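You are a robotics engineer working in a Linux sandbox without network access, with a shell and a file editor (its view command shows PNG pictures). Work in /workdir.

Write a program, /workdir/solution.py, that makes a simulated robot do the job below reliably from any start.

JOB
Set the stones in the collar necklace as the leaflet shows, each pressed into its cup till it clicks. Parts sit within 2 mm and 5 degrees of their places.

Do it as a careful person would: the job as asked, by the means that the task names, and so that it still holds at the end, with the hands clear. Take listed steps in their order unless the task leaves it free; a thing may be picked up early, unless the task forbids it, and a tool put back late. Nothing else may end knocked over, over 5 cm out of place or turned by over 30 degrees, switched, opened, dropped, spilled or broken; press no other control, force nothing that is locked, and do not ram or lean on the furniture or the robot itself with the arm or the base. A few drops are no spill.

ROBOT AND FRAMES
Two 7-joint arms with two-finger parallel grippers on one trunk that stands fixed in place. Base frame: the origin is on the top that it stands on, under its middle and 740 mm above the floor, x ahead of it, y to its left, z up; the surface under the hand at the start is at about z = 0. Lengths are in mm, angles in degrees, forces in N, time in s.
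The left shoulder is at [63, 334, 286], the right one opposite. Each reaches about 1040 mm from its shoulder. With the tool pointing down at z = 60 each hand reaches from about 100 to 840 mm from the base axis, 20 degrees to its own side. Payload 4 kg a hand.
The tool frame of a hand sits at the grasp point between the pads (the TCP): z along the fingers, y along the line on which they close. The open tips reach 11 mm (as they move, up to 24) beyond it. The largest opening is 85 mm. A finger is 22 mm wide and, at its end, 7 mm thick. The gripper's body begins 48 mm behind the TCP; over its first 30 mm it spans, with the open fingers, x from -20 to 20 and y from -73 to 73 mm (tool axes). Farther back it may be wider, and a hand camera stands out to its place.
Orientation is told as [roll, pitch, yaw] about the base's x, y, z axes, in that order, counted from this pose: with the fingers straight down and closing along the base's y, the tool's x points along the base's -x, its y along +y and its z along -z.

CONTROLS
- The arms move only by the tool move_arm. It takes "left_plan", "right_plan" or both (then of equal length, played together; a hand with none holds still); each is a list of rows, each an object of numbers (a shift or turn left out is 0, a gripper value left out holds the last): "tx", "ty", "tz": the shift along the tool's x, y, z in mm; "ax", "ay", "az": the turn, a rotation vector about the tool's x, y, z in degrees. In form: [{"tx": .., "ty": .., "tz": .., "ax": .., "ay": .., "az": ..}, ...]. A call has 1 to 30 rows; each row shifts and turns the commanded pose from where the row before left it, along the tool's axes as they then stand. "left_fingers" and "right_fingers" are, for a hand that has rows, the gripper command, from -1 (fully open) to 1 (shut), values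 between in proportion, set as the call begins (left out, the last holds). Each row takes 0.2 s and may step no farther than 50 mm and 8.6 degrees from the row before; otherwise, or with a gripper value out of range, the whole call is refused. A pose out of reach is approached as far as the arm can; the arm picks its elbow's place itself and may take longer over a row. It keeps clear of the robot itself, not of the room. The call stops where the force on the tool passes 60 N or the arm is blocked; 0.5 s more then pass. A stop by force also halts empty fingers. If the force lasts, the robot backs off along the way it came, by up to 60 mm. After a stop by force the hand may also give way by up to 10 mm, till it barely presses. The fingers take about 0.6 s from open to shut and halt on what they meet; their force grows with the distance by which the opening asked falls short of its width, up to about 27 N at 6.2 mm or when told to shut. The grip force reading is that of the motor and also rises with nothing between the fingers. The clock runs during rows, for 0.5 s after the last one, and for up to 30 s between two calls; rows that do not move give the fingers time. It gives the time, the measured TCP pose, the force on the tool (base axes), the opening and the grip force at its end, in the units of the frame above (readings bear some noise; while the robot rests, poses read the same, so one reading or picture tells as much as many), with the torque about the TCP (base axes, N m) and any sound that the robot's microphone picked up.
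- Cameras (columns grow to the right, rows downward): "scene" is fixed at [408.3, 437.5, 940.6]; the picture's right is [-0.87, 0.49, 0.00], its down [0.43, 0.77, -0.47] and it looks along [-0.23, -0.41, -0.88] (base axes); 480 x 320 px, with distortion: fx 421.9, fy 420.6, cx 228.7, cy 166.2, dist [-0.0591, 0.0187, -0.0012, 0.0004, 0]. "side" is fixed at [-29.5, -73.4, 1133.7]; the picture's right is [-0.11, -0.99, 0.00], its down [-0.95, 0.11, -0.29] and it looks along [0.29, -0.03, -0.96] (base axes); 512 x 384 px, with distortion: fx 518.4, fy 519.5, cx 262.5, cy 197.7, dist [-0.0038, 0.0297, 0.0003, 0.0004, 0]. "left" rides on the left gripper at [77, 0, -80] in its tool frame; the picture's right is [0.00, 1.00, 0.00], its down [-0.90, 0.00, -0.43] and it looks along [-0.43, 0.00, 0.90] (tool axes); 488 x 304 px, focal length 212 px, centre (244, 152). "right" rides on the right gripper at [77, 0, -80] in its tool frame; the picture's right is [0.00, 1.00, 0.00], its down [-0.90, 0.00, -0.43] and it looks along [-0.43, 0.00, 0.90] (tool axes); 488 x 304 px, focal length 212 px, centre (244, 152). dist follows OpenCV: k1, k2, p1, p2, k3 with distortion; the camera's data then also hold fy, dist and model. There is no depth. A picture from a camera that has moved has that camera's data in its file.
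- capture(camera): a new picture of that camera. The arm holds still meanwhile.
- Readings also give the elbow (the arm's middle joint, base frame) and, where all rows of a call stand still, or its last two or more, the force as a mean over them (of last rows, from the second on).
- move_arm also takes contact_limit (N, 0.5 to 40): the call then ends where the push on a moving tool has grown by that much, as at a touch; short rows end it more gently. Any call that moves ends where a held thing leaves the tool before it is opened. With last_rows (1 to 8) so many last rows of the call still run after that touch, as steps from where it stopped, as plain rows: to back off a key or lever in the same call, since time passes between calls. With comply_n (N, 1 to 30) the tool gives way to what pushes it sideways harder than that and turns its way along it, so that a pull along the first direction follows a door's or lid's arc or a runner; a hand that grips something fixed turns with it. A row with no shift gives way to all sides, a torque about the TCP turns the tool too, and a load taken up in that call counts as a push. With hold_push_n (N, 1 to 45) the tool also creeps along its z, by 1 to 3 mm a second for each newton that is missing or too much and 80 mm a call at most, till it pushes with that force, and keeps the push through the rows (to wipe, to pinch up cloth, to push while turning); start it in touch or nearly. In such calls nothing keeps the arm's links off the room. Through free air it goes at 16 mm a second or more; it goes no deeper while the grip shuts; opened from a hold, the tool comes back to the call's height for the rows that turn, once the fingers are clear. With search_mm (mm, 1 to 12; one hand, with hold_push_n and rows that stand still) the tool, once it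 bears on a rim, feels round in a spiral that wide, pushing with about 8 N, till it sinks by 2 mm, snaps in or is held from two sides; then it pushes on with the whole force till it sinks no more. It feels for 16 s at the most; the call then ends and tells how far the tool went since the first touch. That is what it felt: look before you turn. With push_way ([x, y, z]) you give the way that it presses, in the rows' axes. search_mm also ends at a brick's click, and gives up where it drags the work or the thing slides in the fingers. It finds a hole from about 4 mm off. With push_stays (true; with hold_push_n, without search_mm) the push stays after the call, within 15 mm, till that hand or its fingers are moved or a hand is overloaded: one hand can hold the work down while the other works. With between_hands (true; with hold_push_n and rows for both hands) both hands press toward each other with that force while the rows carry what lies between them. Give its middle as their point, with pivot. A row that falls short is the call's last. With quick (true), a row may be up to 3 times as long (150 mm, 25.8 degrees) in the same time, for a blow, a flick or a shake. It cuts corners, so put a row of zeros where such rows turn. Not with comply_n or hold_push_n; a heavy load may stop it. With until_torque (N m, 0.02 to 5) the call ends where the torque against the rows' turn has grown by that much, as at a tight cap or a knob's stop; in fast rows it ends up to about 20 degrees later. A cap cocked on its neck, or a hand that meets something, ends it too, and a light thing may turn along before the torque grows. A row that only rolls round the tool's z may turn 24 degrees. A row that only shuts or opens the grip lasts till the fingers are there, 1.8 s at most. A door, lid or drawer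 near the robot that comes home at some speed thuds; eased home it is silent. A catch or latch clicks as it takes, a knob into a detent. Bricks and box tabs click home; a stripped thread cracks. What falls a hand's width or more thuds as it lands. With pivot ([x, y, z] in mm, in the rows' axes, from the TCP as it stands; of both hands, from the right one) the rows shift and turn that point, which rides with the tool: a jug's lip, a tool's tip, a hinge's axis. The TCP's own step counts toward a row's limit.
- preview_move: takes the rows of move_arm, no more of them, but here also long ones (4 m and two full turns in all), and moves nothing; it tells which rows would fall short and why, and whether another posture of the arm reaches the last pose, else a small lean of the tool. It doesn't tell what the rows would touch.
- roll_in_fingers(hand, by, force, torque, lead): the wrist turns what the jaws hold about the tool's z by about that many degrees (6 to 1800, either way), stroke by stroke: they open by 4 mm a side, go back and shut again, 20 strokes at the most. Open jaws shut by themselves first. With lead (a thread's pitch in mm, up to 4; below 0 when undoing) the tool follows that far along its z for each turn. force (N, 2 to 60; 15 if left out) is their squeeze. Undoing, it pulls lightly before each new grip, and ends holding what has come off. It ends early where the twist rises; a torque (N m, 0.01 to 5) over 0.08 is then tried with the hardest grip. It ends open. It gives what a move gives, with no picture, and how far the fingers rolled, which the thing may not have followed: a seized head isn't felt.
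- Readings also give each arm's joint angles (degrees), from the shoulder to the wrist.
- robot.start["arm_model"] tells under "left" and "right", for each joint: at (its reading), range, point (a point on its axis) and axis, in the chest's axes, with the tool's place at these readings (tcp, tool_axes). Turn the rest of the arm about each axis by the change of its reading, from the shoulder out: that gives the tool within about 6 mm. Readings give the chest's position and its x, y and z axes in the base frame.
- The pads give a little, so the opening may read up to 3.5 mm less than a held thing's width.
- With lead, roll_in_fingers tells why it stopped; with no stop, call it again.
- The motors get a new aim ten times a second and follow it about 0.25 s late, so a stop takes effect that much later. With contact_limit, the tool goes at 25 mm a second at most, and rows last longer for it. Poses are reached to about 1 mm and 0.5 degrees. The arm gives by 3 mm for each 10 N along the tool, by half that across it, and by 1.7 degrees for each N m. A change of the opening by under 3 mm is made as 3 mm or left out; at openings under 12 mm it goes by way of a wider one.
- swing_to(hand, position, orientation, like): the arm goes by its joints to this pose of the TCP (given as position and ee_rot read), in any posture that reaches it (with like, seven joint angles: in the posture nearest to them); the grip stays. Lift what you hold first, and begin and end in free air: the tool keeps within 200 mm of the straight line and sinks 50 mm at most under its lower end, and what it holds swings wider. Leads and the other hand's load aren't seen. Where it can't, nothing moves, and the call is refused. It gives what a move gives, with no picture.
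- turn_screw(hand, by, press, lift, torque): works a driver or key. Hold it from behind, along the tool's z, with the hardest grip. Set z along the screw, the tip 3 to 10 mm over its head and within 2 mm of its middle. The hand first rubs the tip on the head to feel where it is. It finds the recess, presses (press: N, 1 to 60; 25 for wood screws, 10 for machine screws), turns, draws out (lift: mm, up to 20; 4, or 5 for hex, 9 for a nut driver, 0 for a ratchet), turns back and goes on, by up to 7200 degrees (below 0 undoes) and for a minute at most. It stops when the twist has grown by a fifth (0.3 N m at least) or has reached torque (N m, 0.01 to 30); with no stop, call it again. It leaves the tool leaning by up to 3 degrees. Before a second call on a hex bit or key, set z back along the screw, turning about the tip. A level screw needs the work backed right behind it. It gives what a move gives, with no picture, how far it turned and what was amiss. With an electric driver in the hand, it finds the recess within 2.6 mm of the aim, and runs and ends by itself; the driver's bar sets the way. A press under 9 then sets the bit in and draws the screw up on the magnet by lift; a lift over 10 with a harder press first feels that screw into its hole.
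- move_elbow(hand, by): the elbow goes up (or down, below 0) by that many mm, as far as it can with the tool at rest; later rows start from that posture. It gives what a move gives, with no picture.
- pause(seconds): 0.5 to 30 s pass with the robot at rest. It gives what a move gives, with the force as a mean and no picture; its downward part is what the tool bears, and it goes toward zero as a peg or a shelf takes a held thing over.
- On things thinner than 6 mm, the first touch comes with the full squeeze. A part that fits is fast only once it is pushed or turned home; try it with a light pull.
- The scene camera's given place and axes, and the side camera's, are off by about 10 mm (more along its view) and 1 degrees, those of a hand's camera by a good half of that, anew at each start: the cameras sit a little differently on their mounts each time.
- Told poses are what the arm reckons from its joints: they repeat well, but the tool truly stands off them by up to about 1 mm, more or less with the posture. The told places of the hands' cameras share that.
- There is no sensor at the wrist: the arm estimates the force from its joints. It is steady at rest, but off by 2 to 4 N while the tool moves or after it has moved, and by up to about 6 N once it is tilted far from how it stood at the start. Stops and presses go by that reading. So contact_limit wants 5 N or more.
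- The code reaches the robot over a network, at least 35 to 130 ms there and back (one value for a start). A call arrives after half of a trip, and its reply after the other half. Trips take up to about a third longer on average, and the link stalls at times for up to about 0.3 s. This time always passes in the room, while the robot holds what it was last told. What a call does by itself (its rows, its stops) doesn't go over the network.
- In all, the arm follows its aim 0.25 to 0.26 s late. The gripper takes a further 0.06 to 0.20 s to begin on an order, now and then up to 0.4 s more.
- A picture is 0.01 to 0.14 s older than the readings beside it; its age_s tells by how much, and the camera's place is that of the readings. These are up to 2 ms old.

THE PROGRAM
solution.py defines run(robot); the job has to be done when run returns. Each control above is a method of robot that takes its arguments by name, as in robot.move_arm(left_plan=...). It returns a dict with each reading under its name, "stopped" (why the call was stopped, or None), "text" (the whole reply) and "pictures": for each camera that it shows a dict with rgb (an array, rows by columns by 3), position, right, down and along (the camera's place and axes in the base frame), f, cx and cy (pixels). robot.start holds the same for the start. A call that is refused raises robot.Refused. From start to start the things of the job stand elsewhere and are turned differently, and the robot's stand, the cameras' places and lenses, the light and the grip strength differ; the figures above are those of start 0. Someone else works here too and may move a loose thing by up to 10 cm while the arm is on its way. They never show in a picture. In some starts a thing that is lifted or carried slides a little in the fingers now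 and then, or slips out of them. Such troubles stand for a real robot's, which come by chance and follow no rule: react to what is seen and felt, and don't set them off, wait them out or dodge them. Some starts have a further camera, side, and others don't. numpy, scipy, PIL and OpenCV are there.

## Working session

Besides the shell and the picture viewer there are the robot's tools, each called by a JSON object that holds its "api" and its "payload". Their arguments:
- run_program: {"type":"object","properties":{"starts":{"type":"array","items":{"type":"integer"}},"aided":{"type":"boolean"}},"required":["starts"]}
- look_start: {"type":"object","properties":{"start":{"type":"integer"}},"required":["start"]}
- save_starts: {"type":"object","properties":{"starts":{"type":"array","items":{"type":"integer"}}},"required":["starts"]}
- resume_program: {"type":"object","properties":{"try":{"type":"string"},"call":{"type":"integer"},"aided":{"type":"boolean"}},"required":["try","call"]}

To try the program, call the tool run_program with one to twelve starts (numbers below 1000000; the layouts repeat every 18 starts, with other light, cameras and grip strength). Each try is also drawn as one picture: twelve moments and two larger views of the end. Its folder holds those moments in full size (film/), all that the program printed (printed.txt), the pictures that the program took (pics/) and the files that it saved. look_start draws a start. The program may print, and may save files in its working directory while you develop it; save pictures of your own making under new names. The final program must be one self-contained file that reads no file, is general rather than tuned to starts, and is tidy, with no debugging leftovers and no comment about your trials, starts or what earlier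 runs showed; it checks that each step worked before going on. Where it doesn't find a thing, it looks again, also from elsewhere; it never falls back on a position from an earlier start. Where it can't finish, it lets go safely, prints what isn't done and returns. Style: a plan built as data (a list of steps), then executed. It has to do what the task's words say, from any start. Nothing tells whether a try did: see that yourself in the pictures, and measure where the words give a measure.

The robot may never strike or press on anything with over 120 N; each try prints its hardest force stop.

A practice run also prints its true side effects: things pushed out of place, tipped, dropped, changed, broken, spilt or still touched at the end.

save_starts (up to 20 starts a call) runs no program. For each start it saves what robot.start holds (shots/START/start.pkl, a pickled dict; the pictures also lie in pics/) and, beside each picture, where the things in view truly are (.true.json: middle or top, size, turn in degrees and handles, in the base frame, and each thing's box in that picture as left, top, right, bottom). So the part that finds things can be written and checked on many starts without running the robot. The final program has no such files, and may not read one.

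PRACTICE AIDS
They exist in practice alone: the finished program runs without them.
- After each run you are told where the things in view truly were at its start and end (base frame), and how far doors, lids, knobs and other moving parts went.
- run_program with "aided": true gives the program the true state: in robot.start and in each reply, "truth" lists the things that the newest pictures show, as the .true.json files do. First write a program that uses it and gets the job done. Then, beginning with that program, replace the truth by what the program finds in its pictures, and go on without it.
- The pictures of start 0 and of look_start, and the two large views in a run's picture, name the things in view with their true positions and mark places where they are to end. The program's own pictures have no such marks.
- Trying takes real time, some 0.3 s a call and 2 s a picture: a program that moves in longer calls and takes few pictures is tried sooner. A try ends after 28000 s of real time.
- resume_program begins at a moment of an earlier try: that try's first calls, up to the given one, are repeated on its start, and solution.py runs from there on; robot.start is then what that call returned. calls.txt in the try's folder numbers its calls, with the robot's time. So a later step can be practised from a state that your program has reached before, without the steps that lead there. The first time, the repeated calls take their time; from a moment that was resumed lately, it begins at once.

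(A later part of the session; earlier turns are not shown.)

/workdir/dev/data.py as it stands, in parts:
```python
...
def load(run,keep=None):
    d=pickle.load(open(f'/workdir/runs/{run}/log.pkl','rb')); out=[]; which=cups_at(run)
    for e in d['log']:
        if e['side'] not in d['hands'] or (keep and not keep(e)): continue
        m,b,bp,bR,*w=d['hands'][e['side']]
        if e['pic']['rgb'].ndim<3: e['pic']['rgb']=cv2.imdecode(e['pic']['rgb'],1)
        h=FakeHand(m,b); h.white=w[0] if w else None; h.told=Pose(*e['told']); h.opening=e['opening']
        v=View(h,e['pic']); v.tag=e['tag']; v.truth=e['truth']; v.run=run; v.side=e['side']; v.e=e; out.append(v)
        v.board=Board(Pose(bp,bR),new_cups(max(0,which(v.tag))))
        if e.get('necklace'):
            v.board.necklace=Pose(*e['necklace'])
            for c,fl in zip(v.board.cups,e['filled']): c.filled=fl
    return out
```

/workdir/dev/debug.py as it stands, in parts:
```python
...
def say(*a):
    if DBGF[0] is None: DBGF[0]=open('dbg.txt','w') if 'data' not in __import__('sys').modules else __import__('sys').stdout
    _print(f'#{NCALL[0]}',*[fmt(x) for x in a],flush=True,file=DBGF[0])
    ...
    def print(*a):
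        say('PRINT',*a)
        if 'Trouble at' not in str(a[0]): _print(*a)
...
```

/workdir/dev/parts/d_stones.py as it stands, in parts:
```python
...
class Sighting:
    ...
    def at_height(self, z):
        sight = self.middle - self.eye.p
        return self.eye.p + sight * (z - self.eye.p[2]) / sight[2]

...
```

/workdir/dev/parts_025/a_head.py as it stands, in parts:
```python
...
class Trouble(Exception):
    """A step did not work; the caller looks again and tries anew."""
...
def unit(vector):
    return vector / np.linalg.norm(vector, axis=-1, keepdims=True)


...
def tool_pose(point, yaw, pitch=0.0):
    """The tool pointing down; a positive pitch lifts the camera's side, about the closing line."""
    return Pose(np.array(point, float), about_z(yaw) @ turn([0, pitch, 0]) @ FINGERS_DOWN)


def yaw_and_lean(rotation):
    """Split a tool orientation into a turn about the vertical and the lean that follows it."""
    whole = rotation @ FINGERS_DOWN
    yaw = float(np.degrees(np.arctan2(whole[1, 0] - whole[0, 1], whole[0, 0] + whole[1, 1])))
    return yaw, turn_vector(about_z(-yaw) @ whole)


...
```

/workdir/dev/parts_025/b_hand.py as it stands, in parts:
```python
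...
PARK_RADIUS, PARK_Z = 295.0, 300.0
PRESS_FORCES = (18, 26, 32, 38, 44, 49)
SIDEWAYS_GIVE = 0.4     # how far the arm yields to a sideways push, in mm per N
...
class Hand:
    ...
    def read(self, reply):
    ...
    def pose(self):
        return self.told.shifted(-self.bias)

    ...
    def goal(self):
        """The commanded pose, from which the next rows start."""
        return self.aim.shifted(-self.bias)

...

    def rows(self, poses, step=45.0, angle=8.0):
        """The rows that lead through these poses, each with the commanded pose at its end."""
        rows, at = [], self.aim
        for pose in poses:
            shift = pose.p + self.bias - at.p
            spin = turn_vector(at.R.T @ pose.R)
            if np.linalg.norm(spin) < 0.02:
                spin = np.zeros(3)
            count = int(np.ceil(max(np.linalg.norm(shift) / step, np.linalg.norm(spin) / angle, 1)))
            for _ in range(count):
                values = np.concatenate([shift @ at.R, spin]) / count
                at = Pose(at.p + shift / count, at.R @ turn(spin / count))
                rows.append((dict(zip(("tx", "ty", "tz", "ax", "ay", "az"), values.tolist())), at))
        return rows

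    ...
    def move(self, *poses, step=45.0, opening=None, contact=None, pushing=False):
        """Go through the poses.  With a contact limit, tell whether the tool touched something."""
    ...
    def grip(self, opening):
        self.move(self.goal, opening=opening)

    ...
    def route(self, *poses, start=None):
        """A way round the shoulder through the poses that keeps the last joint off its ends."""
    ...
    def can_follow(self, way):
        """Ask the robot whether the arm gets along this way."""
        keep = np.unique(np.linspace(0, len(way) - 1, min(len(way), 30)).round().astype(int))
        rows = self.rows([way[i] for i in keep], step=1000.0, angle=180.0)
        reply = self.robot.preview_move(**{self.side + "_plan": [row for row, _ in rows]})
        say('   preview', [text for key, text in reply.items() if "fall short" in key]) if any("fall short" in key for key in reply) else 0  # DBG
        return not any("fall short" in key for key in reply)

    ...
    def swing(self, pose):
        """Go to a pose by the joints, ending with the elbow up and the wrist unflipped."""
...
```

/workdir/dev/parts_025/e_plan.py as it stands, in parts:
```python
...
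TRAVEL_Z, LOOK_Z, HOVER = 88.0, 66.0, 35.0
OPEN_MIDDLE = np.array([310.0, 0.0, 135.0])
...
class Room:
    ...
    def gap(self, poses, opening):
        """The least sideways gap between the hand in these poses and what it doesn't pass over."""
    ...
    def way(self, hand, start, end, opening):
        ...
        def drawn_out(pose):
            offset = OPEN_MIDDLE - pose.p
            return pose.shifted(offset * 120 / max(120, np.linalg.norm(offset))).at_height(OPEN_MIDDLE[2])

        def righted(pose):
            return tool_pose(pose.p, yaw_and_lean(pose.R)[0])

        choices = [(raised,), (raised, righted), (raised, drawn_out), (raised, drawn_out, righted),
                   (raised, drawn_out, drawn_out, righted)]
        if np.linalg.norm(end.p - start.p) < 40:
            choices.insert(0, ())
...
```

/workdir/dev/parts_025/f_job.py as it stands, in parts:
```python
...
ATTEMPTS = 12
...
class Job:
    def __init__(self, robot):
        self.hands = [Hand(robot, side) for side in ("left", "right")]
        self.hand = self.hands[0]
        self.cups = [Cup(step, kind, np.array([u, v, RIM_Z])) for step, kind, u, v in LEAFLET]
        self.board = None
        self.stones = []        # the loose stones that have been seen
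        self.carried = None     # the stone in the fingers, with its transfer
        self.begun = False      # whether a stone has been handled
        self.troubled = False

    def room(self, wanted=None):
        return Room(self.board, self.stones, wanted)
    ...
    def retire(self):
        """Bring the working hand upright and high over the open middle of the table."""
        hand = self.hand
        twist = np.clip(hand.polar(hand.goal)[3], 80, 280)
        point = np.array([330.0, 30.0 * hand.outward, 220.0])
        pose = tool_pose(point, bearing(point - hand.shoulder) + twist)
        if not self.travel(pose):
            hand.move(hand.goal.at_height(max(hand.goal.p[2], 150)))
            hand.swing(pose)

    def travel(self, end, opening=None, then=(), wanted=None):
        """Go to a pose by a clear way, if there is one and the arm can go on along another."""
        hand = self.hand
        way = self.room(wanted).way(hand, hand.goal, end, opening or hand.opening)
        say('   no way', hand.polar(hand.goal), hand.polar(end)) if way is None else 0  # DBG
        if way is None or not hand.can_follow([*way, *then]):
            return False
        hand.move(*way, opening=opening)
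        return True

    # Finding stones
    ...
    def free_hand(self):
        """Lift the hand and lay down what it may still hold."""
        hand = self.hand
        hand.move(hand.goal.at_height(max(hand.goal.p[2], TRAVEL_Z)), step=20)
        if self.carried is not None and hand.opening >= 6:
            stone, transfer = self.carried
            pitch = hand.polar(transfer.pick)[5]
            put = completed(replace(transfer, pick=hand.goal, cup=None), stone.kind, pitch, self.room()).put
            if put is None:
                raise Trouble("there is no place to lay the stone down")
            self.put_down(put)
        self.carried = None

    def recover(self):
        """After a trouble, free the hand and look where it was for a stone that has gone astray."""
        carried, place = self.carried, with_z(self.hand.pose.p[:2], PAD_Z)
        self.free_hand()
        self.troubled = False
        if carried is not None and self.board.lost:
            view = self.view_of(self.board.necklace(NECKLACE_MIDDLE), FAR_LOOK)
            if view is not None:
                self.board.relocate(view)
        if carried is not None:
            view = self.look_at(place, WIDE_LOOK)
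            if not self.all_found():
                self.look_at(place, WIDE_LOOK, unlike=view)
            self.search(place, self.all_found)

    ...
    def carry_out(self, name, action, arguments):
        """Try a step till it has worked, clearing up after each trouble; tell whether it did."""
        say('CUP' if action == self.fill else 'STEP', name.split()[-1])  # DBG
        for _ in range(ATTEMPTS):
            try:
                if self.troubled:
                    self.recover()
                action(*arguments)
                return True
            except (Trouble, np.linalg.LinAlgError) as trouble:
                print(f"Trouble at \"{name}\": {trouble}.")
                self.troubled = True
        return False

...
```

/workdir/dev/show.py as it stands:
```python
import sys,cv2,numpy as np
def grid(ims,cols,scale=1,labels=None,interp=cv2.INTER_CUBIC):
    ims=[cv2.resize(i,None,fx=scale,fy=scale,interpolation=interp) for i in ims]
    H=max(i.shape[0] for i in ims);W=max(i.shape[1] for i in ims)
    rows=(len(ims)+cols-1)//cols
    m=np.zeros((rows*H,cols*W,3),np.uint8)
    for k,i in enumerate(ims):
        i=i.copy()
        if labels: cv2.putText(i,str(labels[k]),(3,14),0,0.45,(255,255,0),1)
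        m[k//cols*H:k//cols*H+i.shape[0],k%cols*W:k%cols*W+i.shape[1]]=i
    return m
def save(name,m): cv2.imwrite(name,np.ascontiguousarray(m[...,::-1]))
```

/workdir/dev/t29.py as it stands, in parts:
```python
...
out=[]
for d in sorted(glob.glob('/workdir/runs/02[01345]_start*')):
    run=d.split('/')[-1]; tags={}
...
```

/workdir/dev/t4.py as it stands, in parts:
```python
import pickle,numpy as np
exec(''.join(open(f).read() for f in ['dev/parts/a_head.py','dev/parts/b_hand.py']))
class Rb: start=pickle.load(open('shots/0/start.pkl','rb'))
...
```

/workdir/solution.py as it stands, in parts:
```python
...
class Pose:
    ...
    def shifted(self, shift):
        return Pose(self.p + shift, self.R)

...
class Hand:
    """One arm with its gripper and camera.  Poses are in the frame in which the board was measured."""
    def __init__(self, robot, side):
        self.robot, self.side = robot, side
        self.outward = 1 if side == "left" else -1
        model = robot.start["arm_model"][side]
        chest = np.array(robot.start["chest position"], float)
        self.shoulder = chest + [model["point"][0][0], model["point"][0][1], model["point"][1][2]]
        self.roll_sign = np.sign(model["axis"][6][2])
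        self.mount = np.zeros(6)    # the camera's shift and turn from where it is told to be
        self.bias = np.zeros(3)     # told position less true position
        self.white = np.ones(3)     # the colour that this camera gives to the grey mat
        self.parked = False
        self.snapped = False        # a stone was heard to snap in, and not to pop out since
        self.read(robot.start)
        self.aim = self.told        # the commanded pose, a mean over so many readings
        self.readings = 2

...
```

View /workdir/runs/027_start918274/film.png

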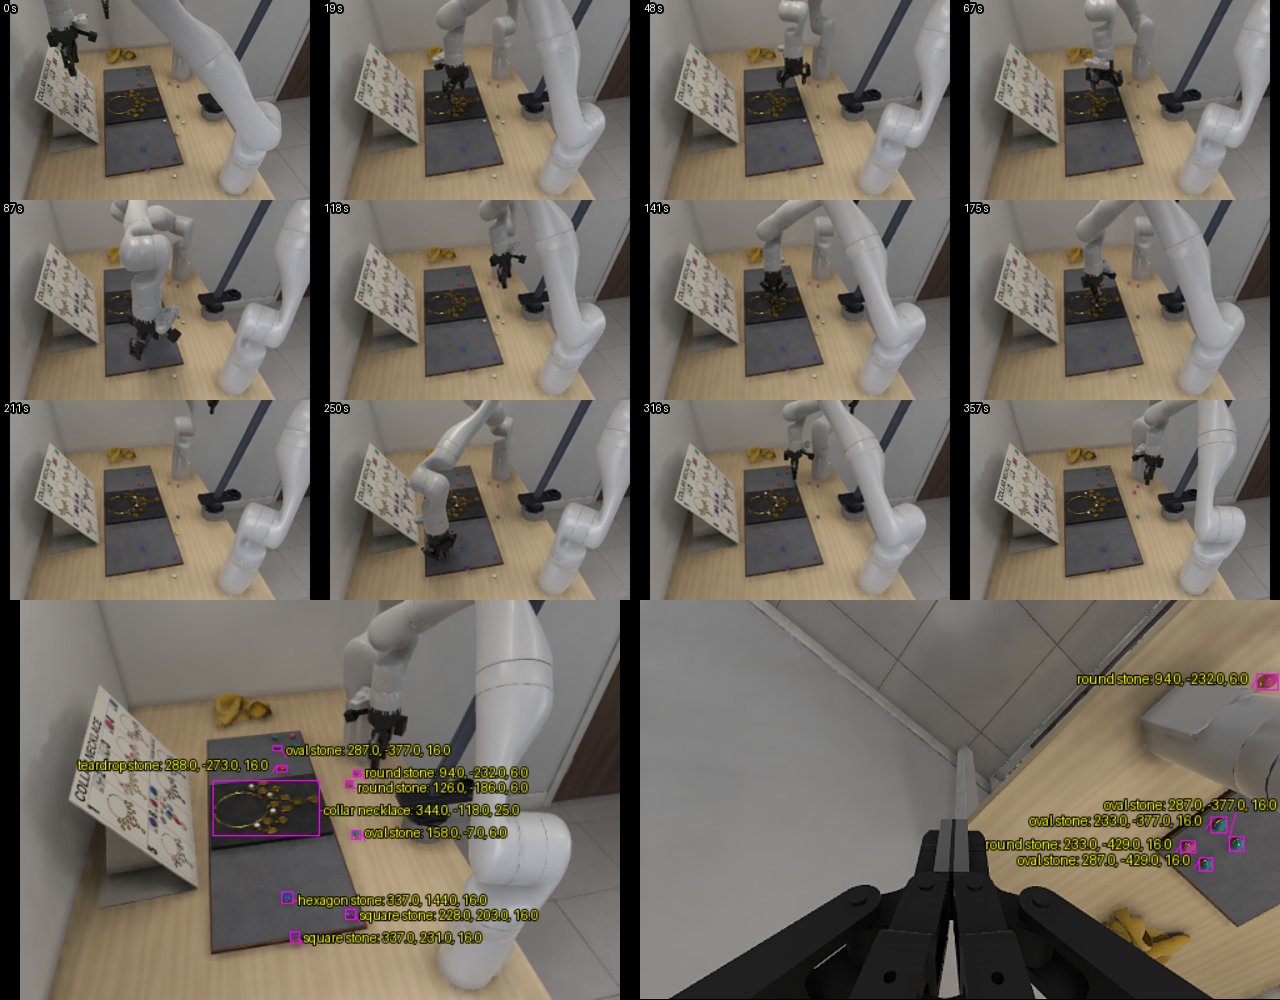

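View /workdir/runs/027_start103/film.png

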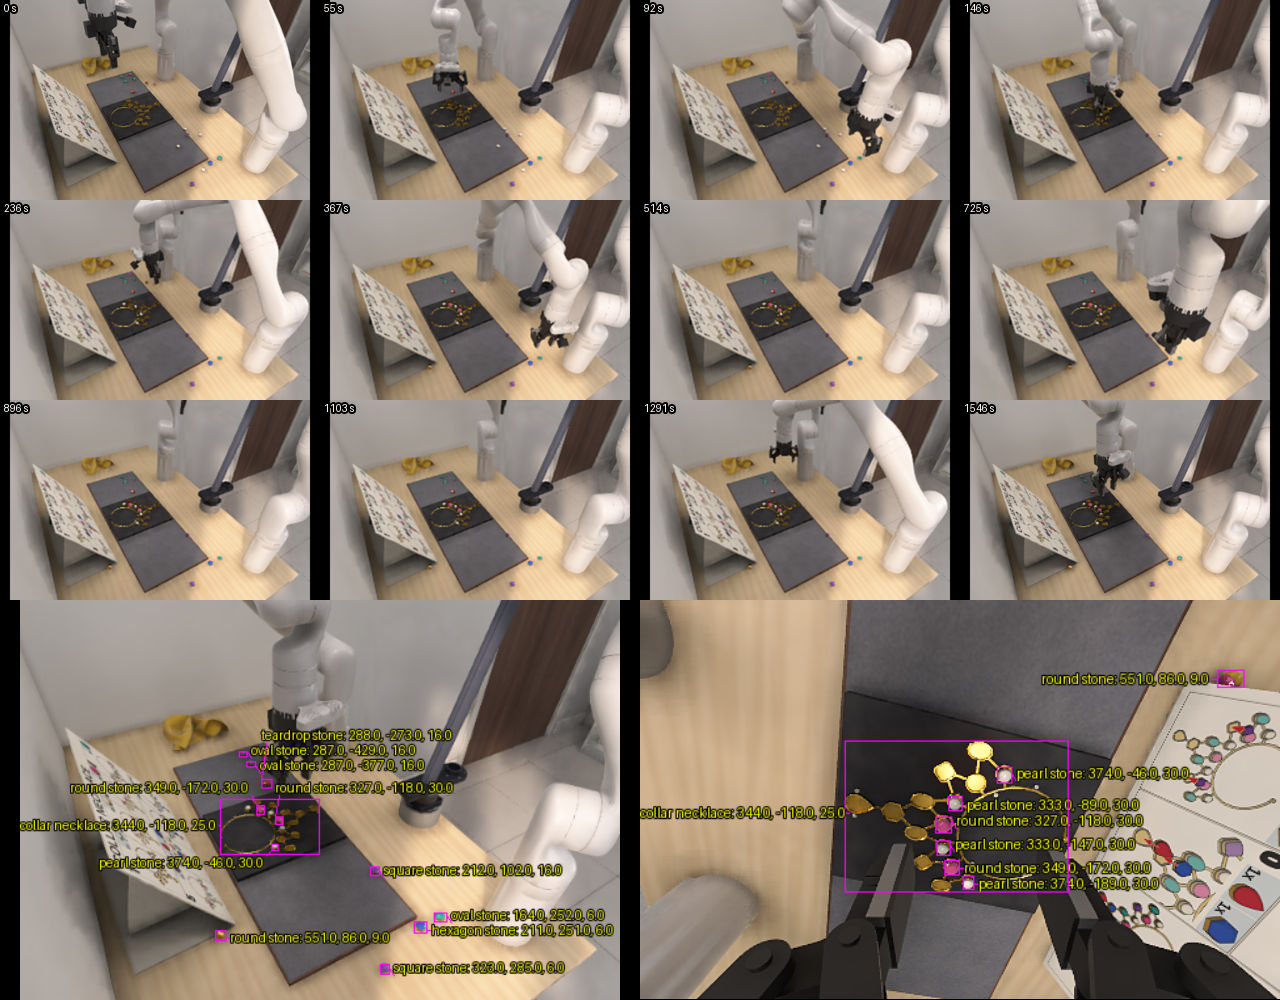

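```bash
cd /workdir/dev; grep -h -B3 -A1 "STOP stopped.*held thing" ../runs/025_start*/dbg.txt | cut -c1-230 | head -50; grep -c "STOP stopped.*held thing" ../runs/02[01345]_start*/dbg.txt | grep -v ":0" | tr '\n' ' '; cat x1.py | head -40; python - <<'E'
import json,glob
for f in sorted(glob.glob('/workdir/shots/*/pics/*scene.true.json'))[:18]:
    d=json.load(open(f)); d=d if isinstance(d,list) else d.get('things',d)
    for t in d:
        if 'leaflet' in t['name']: print(f.split('/')[3],t)
E
```

```text
#399   plan set ((r 2.60 0 125) (r 3.20 -10 124) (r 3.60 0 215) (r 3.90 0 305) (r 4.20 10 214) (r 4.60 0 35)) 10
#403   took [-0.11 0.18 0.37] gap 15.20 14.99 held [0.00 0.00 26.7] pitch 0.00 0.00 (72.20 58.50 -12.30 65.80 12.40 56.90 -62.80)
#406   hover cup [0.20 0.13 0.00] true ([-0.92 -1.30 21.0] 0) [0.03 0.00 21.0]
#407    STOP stopped in row 3 (right hand): the held thing left the tool; the commanded pose is now the (1.30 0.50 -4.40) (-1.60 -0.10 0.10) (-71.40 -5.20 65.00 110.40 4.90 71.70 84.60) (47.90 31.70 2.00 119.40 -2.60 29.20 -88.50)
#407 PRINT Trouble at "step 5, set square": stopped in row 3 (right hand): the held thing left the tool; the commanded pose is now the measured one.
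--
#344 switch to left
#351   fit oval 3 (oval [225.8 253.7 6.80] 180.00 -31.96 0.14) T:oval [226.0, 254.0, 6.0] y57.0 t180
#351   plan turn ((l 5.30 -25 238) (l 6.20 -20 238) (l 7.00 -30 237) (l 7.10 -35 237) (r 7.50 65 245) (r 7.60 60 245)) 16
#355    STOP stopped in row 1 (left hand): the held thing left the tool; the commanded pose is now the  (0.00 2.00 -1.10) (-0.50 -1.10 -0.40) (27.20 48.00 45.20 135.10 -53.00 56.60 28.10) (-40.90 -25.60 73.20 110.20 25.00 78.70 -1
#355 PRINT Trouble at "step 4, set oval": stopped in row 1 (left hand): the held thing left the tool; the commanded pose is now the measured one.
../runs/020_start28/dbg.txt:1 ../runs/020_start35/dbg.txt:2 ../runs/021_start35/dbg.txt:1 ../runs/021_start40/dbg.txt:1 ../runs/021_start42/dbg.txt:1 ../runs/023_start40/dbg.txt:2 ../runs/024_start69/dbg.txt:2 ../runs/025_start71/dbg.txt:1 ../runs/025_start73/dbg.txt:1 
def run(robot):
    robot=Logged(robot); h=Hand(robot,'right' if robot.start['right_position'][2]<150 else 'left'); s=h.side
    z=h.told.p[2]; print(h.joints)
    h.lower_to(z-16); top=h.told.p.copy(); f0=h.force.copy(); print('top',top,h.force)
    start=h.goal
    def show(tag): print(tag,fmt(h.told.p-top),fmt(h.force),LAST[0][s+'_ft_torque'],h.sounds,h.opening,LAST[0]['stopped'])
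    for opts in (dict(hold_push_n=42),dict(hold_push_n=34,comply_n=2)):
        try:
            h.read(robot.move_arm(**{s+'_plan':[{"tz": 0}] * 6},**opts)); show(opts)
        except robot.Refused as e: print('refused',e); continue
        h.read(robot.move_arm(**{s+'_plan':[{"tz": -12}] * 2})); h.aim=h.told; h.readings=1; show('up')
        if h.sounds: return
        h.move(start.shifted(5*UP)); h.lower_to(z-16); show('top')
    start=h.goal; side=np.zeros(3)
    for d in (4,8,11,13,15,17,19,21,23,25):
        h.send([r for r,_ in h.rows([start.shifted(side-d*UP)])]); h.aim=start.shifted(side-d*UP)
        show((d,fmt(side)))
        side=side+0.25*(h.force-f0)*[1,1,0]
        if h.sounds or h.force[2]>48: break
    h.move(start.shifted(10*UP))
0 {'name': 'necklace leaflet', 'centre': [575.0, -53.0, 133.0], 'size': [420.0, 193.0, 265.0], 'yaw': -93.0, 'tilt': 0, 'foot_top_z': [0.0, 265.0], 'box': [-26, 102, 140, 326]}
1 {'name': 'necklace leaflet', 'centre': [601.0, -122.0, 133.0], 'size': [420.0, 193.0, 265.0], 'yaw': -89.0, 'tilt': 0, 'foot_top_z': [0.0, 265.0], 'box': [-26, 158, 139, 337]}
12 {'name': 'necklace leaflet', 'centre': [563.0, -99.0, 133.0], 'size': [420.0, 193.0, 265.0], 'yaw': -93.0, 'tilt': 0, 'foot_top_z': [0.0, 265.0], 'box': [-24, 92, 99, 311]}
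13 {'name': 'necklace leaflet', 'centre': [623.0, -127.0, 133.0], 'size': [420.0, 193.0, 265.0], 'yaw': -87.0, 'tilt': 0, 'foot_top_z': [0.0, 265.0], 'box': [-26, 153, 136, 337]}
14 {'name': 'necklace leaflet', 'centre': [615.0, -132.0, 133.0], 'size': [420.0, 193.0, 265.0], 'yaw': -92.0, 'tilt': 0, 'foot_top_z': [0.0, 265.0], 'box': [193, -5, 371, 116]}
17 {'name': 'necklace leaflet', 'centre': [607.0, -160.0, 133.0], 'size': [420.0, 193.0, 265.0], 'yaw': -89.0, 'tilt': 0, 'foot_top_z': [0.0, 265.0], 'box': [11, 70, 119, 246]}
19 {'name': 'necklace leaflet', 'centre': [601.0, -122.0, 133.0], 'size': [420.0, 193.0, 265.0], 'yaw': -89.0, 'tilt': 0, 'foot_top_z': [0.0, 265.0], 'box': [-21, 105, 118, 314]}
2 {'name': 'necklace leaflet', 'centre': [619.0, -113.0, 133.0], 'size': [420.0, 193.0, 265.0], 'yaw': -92.0, 'tilt': 0, 'foot_top_z': [0.0, 265.0], 'box': [48, 92, 185, 240]}
20 {'name': 'necklace leaflet', 'centre': [619.0, -113.0, 133.0], 'size': [420.0, 193.0, 265.0], 'yaw': -92.0, 'tilt': 0, 'foot_top_z': [0.0, 265.0], 'box': [-26, 126, 168, 337]}
21 {'name': 'necklace leaflet', 'centre': [610.0, -122.0, 133.0], 'size': [420.0, 193.0, 265.0], 'yaw': -91.0, 'tilt': 0, 'foot_top_z': [0.0, 265.0], 'box': [3, 93, 129, 290]}
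22 {'name': 'necklace leaflet', 'centre': [616.0, -119.0, 133.0], 'size': [420.0, 193.0, 265.0], 'yaw': -86.0, 'tilt': 0, 'foot_top_z': [0.0, 265.0], 'box': [8, 90, 149, 310]}
23 {'name': 'necklace leaflet', 'centre': [570.0, -7.0, 133.0], 'size': [420.0, 193.0, 265.0], 'yaw': -87.0, 'tilt': 0, 'foot_top_z': [0.0, 265.0], 'box': [-24, 89, 121, 275]}
24 {'name': 'necklace leaflet', 'centre': [614.0, -151.0, 133.0], 'size': [420.0, 193.0, 265.0], 'yaw': -89.0, 'tilt': 0, 'foot_top_z': [0.0, 265.0], 'box': [-26, 90, 110, 295]}
```

```bash
cd /workdir/dev; cat > t34.py <<'E'
from data import *
for d in sorted(glob.glob('/workdir/runs/02[01345]_start*')):
    L=open(d+'/dbg.txt').read().split('\n')
    for i,l in enumerate(L):
        if 'STOP' in l and 'held thing' in l:
            tag=int(l.split()[0][1:]); took=[x for x in L[:i] if ' took ' in x][-1]
            log=pickle.load(open(d+'/log.pkl','rb'))['log']
            before=[e for e in log if e['tag']<tag]; after=[e for e in log if e['tag']>tag][:4]
            known={}
            for e in before:
                for t in e['truth'] or []: known[t['name'],tuple(np.round(np.array(t['centre'])/6))]=np.array(t['centre'])
            new={(t['name'],tuple(t['centre']),t['tilt']) for e in after for t in e['truth'] or [] if 'stone' in t['name'] and not any(k[0]==t['name'] and np.linalg.norm(p-t['centre'])<4 for k,p in known.items())}
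            print(d.split('/')[-1],tag,l[l.index('row'):][:20],'|',took[:110]); print('     last pose',before[-1]['told'][0].round(),before[-1]['tag'],'->',new)
E
python t34.py; grep -h "took" ../runs/02[01345]_start*/dbg.txt | wc -l;  grep -h "took" ../runs/02[01345]_start*/dbg.txt | grep -c "pitch -\?0.00 "; grep -B12 -A3 "didn't snap" ../runs/02[345]_start*/dbg.txt | cut -c1-170 | grep -E "took|top|hover|didn|seat" | head -40
```

```text
020_start28 496 row 5 (left hand): t | #494   took [-0.14 0.23 -0.21] gap 18.70 19.32 held [3.86 -1.04 26.5] pitch 0.00 0.00 (81.70 62.50 30.20 58.30
     last pose [ 284. -272.   71.] 490 -> {('teardrop stone', (272.0, -294.0, 16.0), 0), ('teardrop stone', (268.0, -239.0, 16.0), 0)}
020_start35 387 row 11 (right hand): | #385   took [-0.27 -0.56 -0.83] gap 15.20 14.99 held [0.00 0.00 26.7] pitch 0.00 0.00 (66.70 60.50 -24.70 65.5
     last pose [189. 272.  61.] 381 -> {('square stone', (311.0, 78.0, 16.0), 0), ('square stone', (331.0, 13.0, 16.0), 0)}
020_start35 403 row 6 (right hand):  | #401   took [0.16 -0.21 -0.03] gap 14.80 14.99 held [0.00 0.00 26.7] pitch 0.00 0.00 (40.60 46.90 -28.00 98.20
     last pose [312.  79.  72.] 397 -> {('square stone', (331.0, -72.0, 67.0), 0), ('square stone', (331.0, 13.0, 16.0), 0)}
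021_start35 87 row 10 (right hand): | #85   took [-0.38 -0.20 -0.95] gap 14.10 13.52 held [0.00 0.00 26.7] pitch 0.00 0.00 (46.70 52.60 -25.60 82.90
     last pose [327. 150.  71.] 81 -> {('pearl stone', (355.0, -57.0, 33.0), 0)}
021_start40 409 row 9 (right hand):  | #407   took [-0.21 -0.44 0.27] gap 15.00 14.99 held [0.00 0.00 26.7] pitch 0.00 0.00 (54.90 60.10 -20.10 62.20
     last pose [336. 232.  71.] 403 -> {('square stone', (330.0, -73.0, 66.0), 0), ('square stone', (355.0, 62.0, 16.0), 0)}
021_start42 182 row 8 (left hand): t | #180   took [0.99 0.76 1.08] gap 16.80 17.39 held [8.13 0.00 27.2] pitch -10.00 -10.00 (92.10 54.10 25.00 79.8
     last pose [ 127. -256.   63.] 176 -> {('round stone', (176.0, -222.0, 6.0), 0), ('round stone', (322.0, -98.0, 67.0), 0)}
023_start40 177 row 3 (right hand):  | #173   took [0.23 0.09 -0.15] gap 14.00 13.52 held [0.00 0.00 26.7] pitch 0.00 0.00 (67.90 60.50 -10.90 60.80 
     last pose [359. -32.  87.] 176 -> {('pearl stone', (378.0, -15.0, 29.0), 90)}
023_start40 503 row 9 (left hand): t | #501   took [-0.05 -0.43 0.25] gap 17.80 18.19 held [-0.00 0.00 26.6] pitch 0.00 0.00 (59.00 35.80 34.90 128.4
     last pose [339. 143.  70.] 496 -> {('hexagon stone', (310.0, 22.0, 16.0), 180)}
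024_start69 90 row 9 (right hand):  | #88   took [-0.20 -0.32 -0.25] gap 13.90 13.52 held [-0.00 0.00 26.7] pitch 0.00 0.00 (52.90 56.00 -50.00 99.4
     last pose [120. 138.  62.] 84 -> {('pearl stone', (239.0, 86.0, 16.0), 0)}
024_start69 448 row 8 (right hand):  | #446   took [0.35 -0.46 -0.33] gap 14.80 14.99 held [0.00 0.00 26.7] pitch 0.00 0.00 (57.60 51.70 -24.90 84.70
     last pose [229. 183.  71.] 442 -> {('square stone', (279.0, -74.0, 66.0), 0), ('square stone', (274.0, 65.0, 16.0), 0)}
025_start71 407 row 3 (right hand):  | #403   took [-0.11 0.18 0.37] gap 15.20 14.99 held [0.00 0.00 26.7] pitch 0.00 0.00 (72.20 58.50 -12.30 65.80 
     last pose [300. -44.  87.] 406 -> {('square stone', (291.0, -39.0, 28.0), 180)}
025_start73 355 row 1 (left hand): t | #326   took [0.50 0.01 0.43] gap 14.70 14.76 held [8.13 -0.00 27.2] pitch -10.00 -10.00 (-12.20 31.60 17.20 13
     last pose [240. 264.  62.] 351 -> {('oval stone', (200.0, 246.0, 7.0), 90)}
972
581
../runs/023_start53/dbg.txt-#367   took [-0.21 0.03 -0.17] gap 14.80 14.76 held [8.13 0.00 27.2] pitch -10.00 -10.00 (-23.10 30.90 7.00 134.90 -18.20 25.10 -5.60)
../runs/023_start53/dbg.txt-#370   hover cup [1.20 0.45 0.00] true ([9.07 -1.16 20.2] 0) [7.21 0.00 21.1]
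../runs/023_start53/dbg.txt-#372   seat (0 0 0) [-0.34 0.03 0.40] [-3.20 -2.40 9.90]
../runs/023_start53/dbg.txt-#377   top [0.45 -0.48 0.70] [-2.20 -1.00 7.20] 0.00
../runs/023_start53/dbg.txt-#387   took [0.13 -0.50 -0.50] gap 14.80 14.76 held [8.26 0.00 27.0] pitch -10.00 -10.00 (38.20 38.80 -3.50 105.90 -8.90 42.10 -44.90)
../runs/023_start53/dbg.txt:#387 PRINT Trouble at "step 4, set oval": the stone didn't snap in and was taken out.
../runs/024_start54/dbg.txt-#347   seat (0 0 0) [0.95 -0.78 0.10] [2.10 -2.30 13.3]
../runs/024_start54/dbg.txt-#352   top [-0.27 0.08 0.50] [-0.10 -1.20 13.6] 0.00
../runs/024_start54/dbg.txt-#362   took [-0.21 -0.02 -0.70] gap 14.70 14.76 held [8.52 -0.00 27.4] pitch -20.00 -20.00 (31.80 48.00 -54.20 123.70 77.10 59.30 30.60)
../runs/024_start54/dbg.txt:#362 PRINT Trouble at "step 4, set oval": the stone didn't snap in and was taken out.
```

```bash
cd /workdir/runs/027_start103; sed -n '1,3p' calls.txt; awk 'NR>=215 && NR<=262' calls.txt | tr '\n' ';'; ls pics | wc -l; ls pics | grep png | sed -n '30,75p' | tr '\n' ' '; cat pics/$(ls pics | grep json | sed -n 40p)
```

```text
1 6.8 s move_arm
2 7.6 s move_arm
3 13.3 s move_arm
215 284.6 s move_arm;216 286.4 s move_arm;217 287.2 s move_arm;218 288.1 s move_arm;219 288.9 s move_arm;220 289.2 s preview_move;221 291.5 s move_arm;222 291.6 s capture;223 292.3 s preview_move;224 292.4 s preview_move;225 295.6 s move_arm;226 295.8 s capture;227 297.9 s preview_move;228 304.7 s move_arm;229 306.1 s move_arm;230 306.2 s capture;231 308.1 s preview_move;232 309.4 s move_arm;233 311.3 s move_arm;234 312.8 s move_arm;235 312.9 s preview_move;236 316.4 s move_arm;237 317.2 s move_arm;238 317.6 s preview_move;239 320.1 s move_arm;240 320.2 s capture;241 320.7 s preview_move;242 324.9 s move_arm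;243 325.1 s capture;244 325.6 s preview_move;245 326.4 s move_arm;246 326.5 s capture;247 327.0 s preview_move;248 328.6 s move_arm;249 328.8 s capture;250 329.2 s preview_move;251 331.9 s move_arm;252 332.0 s capture;253 332.5 s preview_move;254 334.9 s move_arm;255 341.7 s move_arm;256 342.5 s move_arm;257 347.2 s move_arm;258 347.3 s preview_move;259 353.2 s move_arm;260 353.3 s capture;261 353.8 s preview_move;262 355.7 s move_arm;498
1012_right.png 1019_left.png 1026_right.png 1031_right.png 1034_right.png 1038_right.png 1041_right.png 1044_right.png 1047_right.png 1050_right.png 1053_right.png 1056_right.png 1059_right.png 109_right.png 113_right.png 121_right.png 135_right.png 139_right.png 147_right.png 161_right.png 164_right.png 172_right.png 187_right.png 190_right.png 198_left.png 204_left.png 213_left.png 229_left.png 232_left.png 241_left.png 255_left.png 260_left.png 264_left.png 275_left.png 278_left.png 281_left.png 285_left.png 288_left.png 297_right.png 300_right.png 303_right.png 306_right.png 309_right.png 313_right.png 317_right.png 320_right.png {"position": [132.7, 236.6, 144.6], "right": [0.4863, 0.8737, 0.0006], "down": [0.7888, -0.4394, 0.4299], "along": [0.3759, -0.2086, -0.9029], "f": 211.9, "cx": 244.0, "cy": 152.0, "age_s": 0.051}
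```

```bash
cd /workdir/dev; grep -l EXPERIMENT *.py; for f in $(grep -l EXPERIMENT *.py | grep -v debug); do echo "== $f"; cat $f | head -30; done; cat x2.py | head -30; grep -h -E "oval stone|seat|top" ../runs/01[4-8]_start0/printed.txt 2>/dev/null | head -5
```

```text
debug.py

def run(robot):
    h=Hand(robot,'left')
    end=Pose(np.array([185.9,-358.1,66.0]),turn([-11.74,11.8,89.14])@FINGERS_DOWN)
    way=h.route(h.goal.at_height(88),end.at_height(88),end)
    _print(len(way),h.told.p,h.joints)
    for pose in way:
        rows=h.rows([pose]); rep=robot.move_arm(left_plan=[r for r,_ in rows]); h.read(rep); h.aim=rows[-1][1]
        _print(fmt(pose.p),fmt(h.told.p-pose.p),h.joints,rep['left_elbow'],fmt(h.force),rep['stopped'],rep['clock'])
    rep=robot.capture(camera='scene')
    cv2.imwrite('blocked.png',rep['pictures']['scene']['rgb'][...,::-1])
top 61.6 [-0.3  0.1  1.2]
top 61.7 [-0.9  0.2  0.6]
top 61.7 [-0.2 -0.6  0. ]
top 61.5 [ 0.8 -0.1  0.2]
top [ 281.4 -147.1   61.7] [-0.9  0.2  0.6]
```

```bash
cd /workdir; cat > dev/x3.py <<'E'


def run(robot):
    print({k: v for k, v in robot.start.items() if k.endswith(("position", "ee_rot", "angles", "elbow"))}, "arm_model" in robot.start)
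    h = Hand.__new__(Hand); h.robot, h.side, h.bias, h.snapped = robot, "left", np.zeros(3), False
    h.read(robot.start); h.aim = h.told
    for name, shift in (("up", (0, 0, 30)), ("down", (0, 0, -30)), ("+x", (60, 0, 0)), ("+y", (0, 60, 0)), ("+xy", (80, 80, 0)), ("+xy up", (80, 90, 4))):
        rows = h.rows([h.aim.shifted(np.array(shift, float))])
        reply = robot.preview_move(left_plan=[row for row, _ in rows])
        print(name, reply["text"][:300].replace("\n", " | "))
E
cat dev/parts/[a-z]_*.py | grep -v '# DBG$' > solution.py; cat dev/x3.py >> solution.py
```

```text
(no output)
```

{"api": "resume_program", "payload": {"try": "027_start918274", "call": 223, "aided": true}}

```text
start 918274: the program ran to its end; ended at 334 s after 6 calls; force stops 0; side effects: none; picture: runs/028_start918274/film.png
truly, at the start (base frame, mm): pearl stone middle [226.0, 17.0, 16.0], turned -129.0 degrees; round stone middle [94.0, -232.0, 6.0], turned 128.0 degrees; pearl stone middle [190.0, 89.0, 7.0], turned 95.0 degrees; round stone middle [136.0, -268.0, 6.0], turned -137.0 degrees; pearl stone middle [144.0, 31.0, 6.0], turned 85.0 degrees; round stone middle [233.0, -429.0, 16.0], turned -31.0 degrees; pearl stone middle [248.0, 274.0, 6.0], turned 81.0 degrees; oval stone middle [158.0, -7.0, 6.0], turned 8.0 degrees; square stone middle [337.0, 231.0, 16.0], turned 139.0 degrees; oval stone middle [287.0, -377.0, 16.0], turned -124.0 degrees; oval stone middle [287.0, -429.0, 16.0], turned -131.0 degrees; square stone middle [228.0, 203.0, 16.0], turned 106.0 degrees; oval stone middle [233.0, -377.0, 16.0], turned -145.0 degrees; hexagon stone middle [337.0, 144.0, 16.0], turned 23.0 degrees; teardrop stone middle [288.0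, -273.0, 16.0], turned -88.0 degrees; necklace leaflet middle [616.0, -119.0, 133.0], turned -86.0 degrees
truly, at the end (base frame, mm): pearl stone middle [333.0, -147.0, 30.0], turned -126.0 degrees; round stone middle [94.0, -232.0, 6.0], turned 128.0 degrees; pearl stone middle [373.0, -189.0, 30.0], turned -59.0 degrees; round stone middle [126.0, -186.0, 6.0], turned -134.0 degrees; pearl stone middle [333.0, -89.0, 30.0], turned 128.0 degrees; round stone middle [233.0, -429.0, 16.0], turned -31.0 degrees; pearl stone middle [373.0, -47.0, 30.0], turned 50.0 degrees; oval stone middle [158.0, -7.0, 6.0], turned 8.0 degrees; square stone middle [337.0, 231.0, 16.0], turned 139.0 degrees; oval stone middle [287.0, -377.0, 16.0], turned -124.0 degrees; oval stone middle [287.0, -429.0, 16.0], turned -131.0 degrees; square stone middle [228.0, 203.0, 16.0], turned 106.0 degrees; oval stone middle [233.0, -377.0, 16.0], turned -145.0 degrees; hexagon stone middle [337.0, 144.0, 16.0], turned 23.0 degrees; teardrop stone middle [288.0, -273.0, 16.0], turned -88.0 degrees; collar necklace middle [344.0, -118.0, 25.0], turned -90.0 degrees
{'left_position': [49.9, -199.0, 66.3], 'left_ee_rot': [0.1, -0.2, 143.5], 'left_joint angles': [105.2, 46.0, 24.5, 88.1, -22.9, 51.0, -36.3], 'left_elbow': [-14.0, 34.0, 576.1], 'right_position': [-165.7, -518.8, 298.6], 'right_ee_rot': [0.2, 0.2, -50.0], 'right_joint angles': [-46.4, -18.2, 76.0, 110.3, 18.4, 75.3, -113.2], 'right_elbow': [-33.9, -246.0, 687.9], 'chest position': [0.0, 0.1, 285.7]} True
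up left hand would fall short: row 1 (row 1: the arm would meet the other arm; short by 27.0 mm and 0.0 degrees; no clear posture reaches the last pose from here; it does with the tool turned by [-9.0, -12.0, 0.0] degrees about the base axes)
down every row is in reach
+x every row is in reach
+y every row is in reach
+xy every row is in reach
+xy up every row is in reach
```

```bash
cd /workdir/dev; cp -r parts parts_027; python - <<'E'
def sub(path, old, new):
    s=open(path).read(); assert s.count(old)==1,(path,old); open(path,'w').write(s.replace(old,new))
p='parts/e_plan.py'
sub(p,'''        def righted(pose):
            return tool_pose(pose.p, yaw_and_lean(pose.R)[0])

        choices = [(raised,), (raised, righted), (raised, drawn_out), (raised, drawn_out, righted),
                   (raised, drawn_out, drawn_out, righted)]
''','''        def drawn_level(pose):
            return drawn_out(pose).at_height(pose.p[2])

        def righted(pose):
            return tool_pose(pose.p, yaw_and_lean(pose.R)[0])

        choices = [(raised,), (raised, righted), (raised, drawn_level), (raised, drawn_level, righted),
                   (raised, drawn_out), (raised, drawn_out, righted), (raised, drawn_out, drawn_out, righted)]
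''')
p='parts/f_job.py'
sub(p,'''            hand.move(hand.goal.at_height(max(hand.goal.p[2], 150)))
            hand.swing(pose)
''','''            self.rise(150)
            hand.swing(pose)

    def rise(self, z):
        """Lift the hand to a height; if the robot is in its own way there, go toward the open middle first."""
        hand, start = self.hand, self.hand.goal
        outward = unit((OPEN_MIDDLE - start.p) * [1, 1, 0])
        ways = [[start.shifted(aside * outward), start.shifted(aside * outward).at_height(max(z, start.p[2]))]
                for aside in (0, 30, 60, 100, 150)]
        clear = ways[:1] + [way for way in ways[1:] if self.board and self.room().gap(
            hand.route(*way), hand.opening) > 0]
        hand.move(*next(filter(hand.can_follow, clear), ways[0]), step=GENTLE_STEP)
''')
sub(p,'''        hand.move(*way, opening=opening)
        return True
''','''        hand.move(*way, step=GENTLE_STEP if self.carried else FULL_STEP, opening=opening)
        return True
''')
sub(p,'''        hand.move(hand.goal.at_height(max(hand.goal.p[2], TRAVEL_Z)), step=20)
        if self.carried''','''        self.rise(TRAVEL_Z)
        if self.carried''')
sub(p,'''        self.free_hand()
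        self.troubled = False
        if carried is not None and self.board.lost:''','''        self.free_hand()
        if self.troubles % 3 == 0 and self.board is not None:
            self.retire()
        self.troubled = False
        if carried is not None and self.board.lost:''')
sub(p,'''        """After a trouble, free the hand and look where it was for a stone that has gone astray."""''',
'''        """Free the hand, at times bring the arm into a fresh posture, and look for a stone gone astray."""''')
sub(p,'''        self.troubled = False

    def room''','''        self.troubled = False   # whether there is something to clear up
        self.troubles = 0       # how often the present step has failed

    def room''')
sub(p,'''        for _ in range(ATTEMPTS):
            try:''','''        for self.troubles in range(ATTEMPTS):
            try:''')
p='parts/b_hand.py'
sub(p,'''PRESS_FORCES =''','''FULL_STEP, GENTLE_STEP = 45.0, 21.0     # the length of a row, with the hand empty and with a stone
PRESS_FORCES =''')
s=open(p).read().replace('step=45.0','step=FULL_STEP'); open(p,'w').write(s)
E
cat > drop.py <<'E'


# stress test: let go of carried stones on purpose
import random
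RNG=random.Random(); DROPS=[0]
_travel=Job.travel
def travel(self,end,opening=None,then=(),wanted=None):
    hand=self.hand
    if self.carried is not None and not self.troubled and DROPS[0]<14 and self.troubles<3 and RNG.random()<0.5:
        way=self.room(wanted).way(hand,hand.goal,end,hand.opening)
        if way is not None and len(way)>3 and hand.can_follow(way):
            k=RNG.randrange(1,len(way)); DROPS[0]+=1
            hand.move(*way[:k],step=GENTLE_STEP); at=hand.pose.p
            try: hand.move(*way[k:k+2],opening=hand.opening+3.5,pushing=True)
            finally: say('DROP',self.carried[0].kind,at,k,len(way))
            hand.grip(0)
            raise Trouble('dropped on purpose')
    return _travel(self,end,opening,then,wanted)
Job.travel=travel
_run2=run
def run(robot):
    RNG.seed(int(abs(robot.start['right_position'][0]*10))+int(robot.start['pictures']['left']['rgb'].sum())); _run2(robot)
E
./build.sh dev/drop.py
```

```text
1893 solution.py
```

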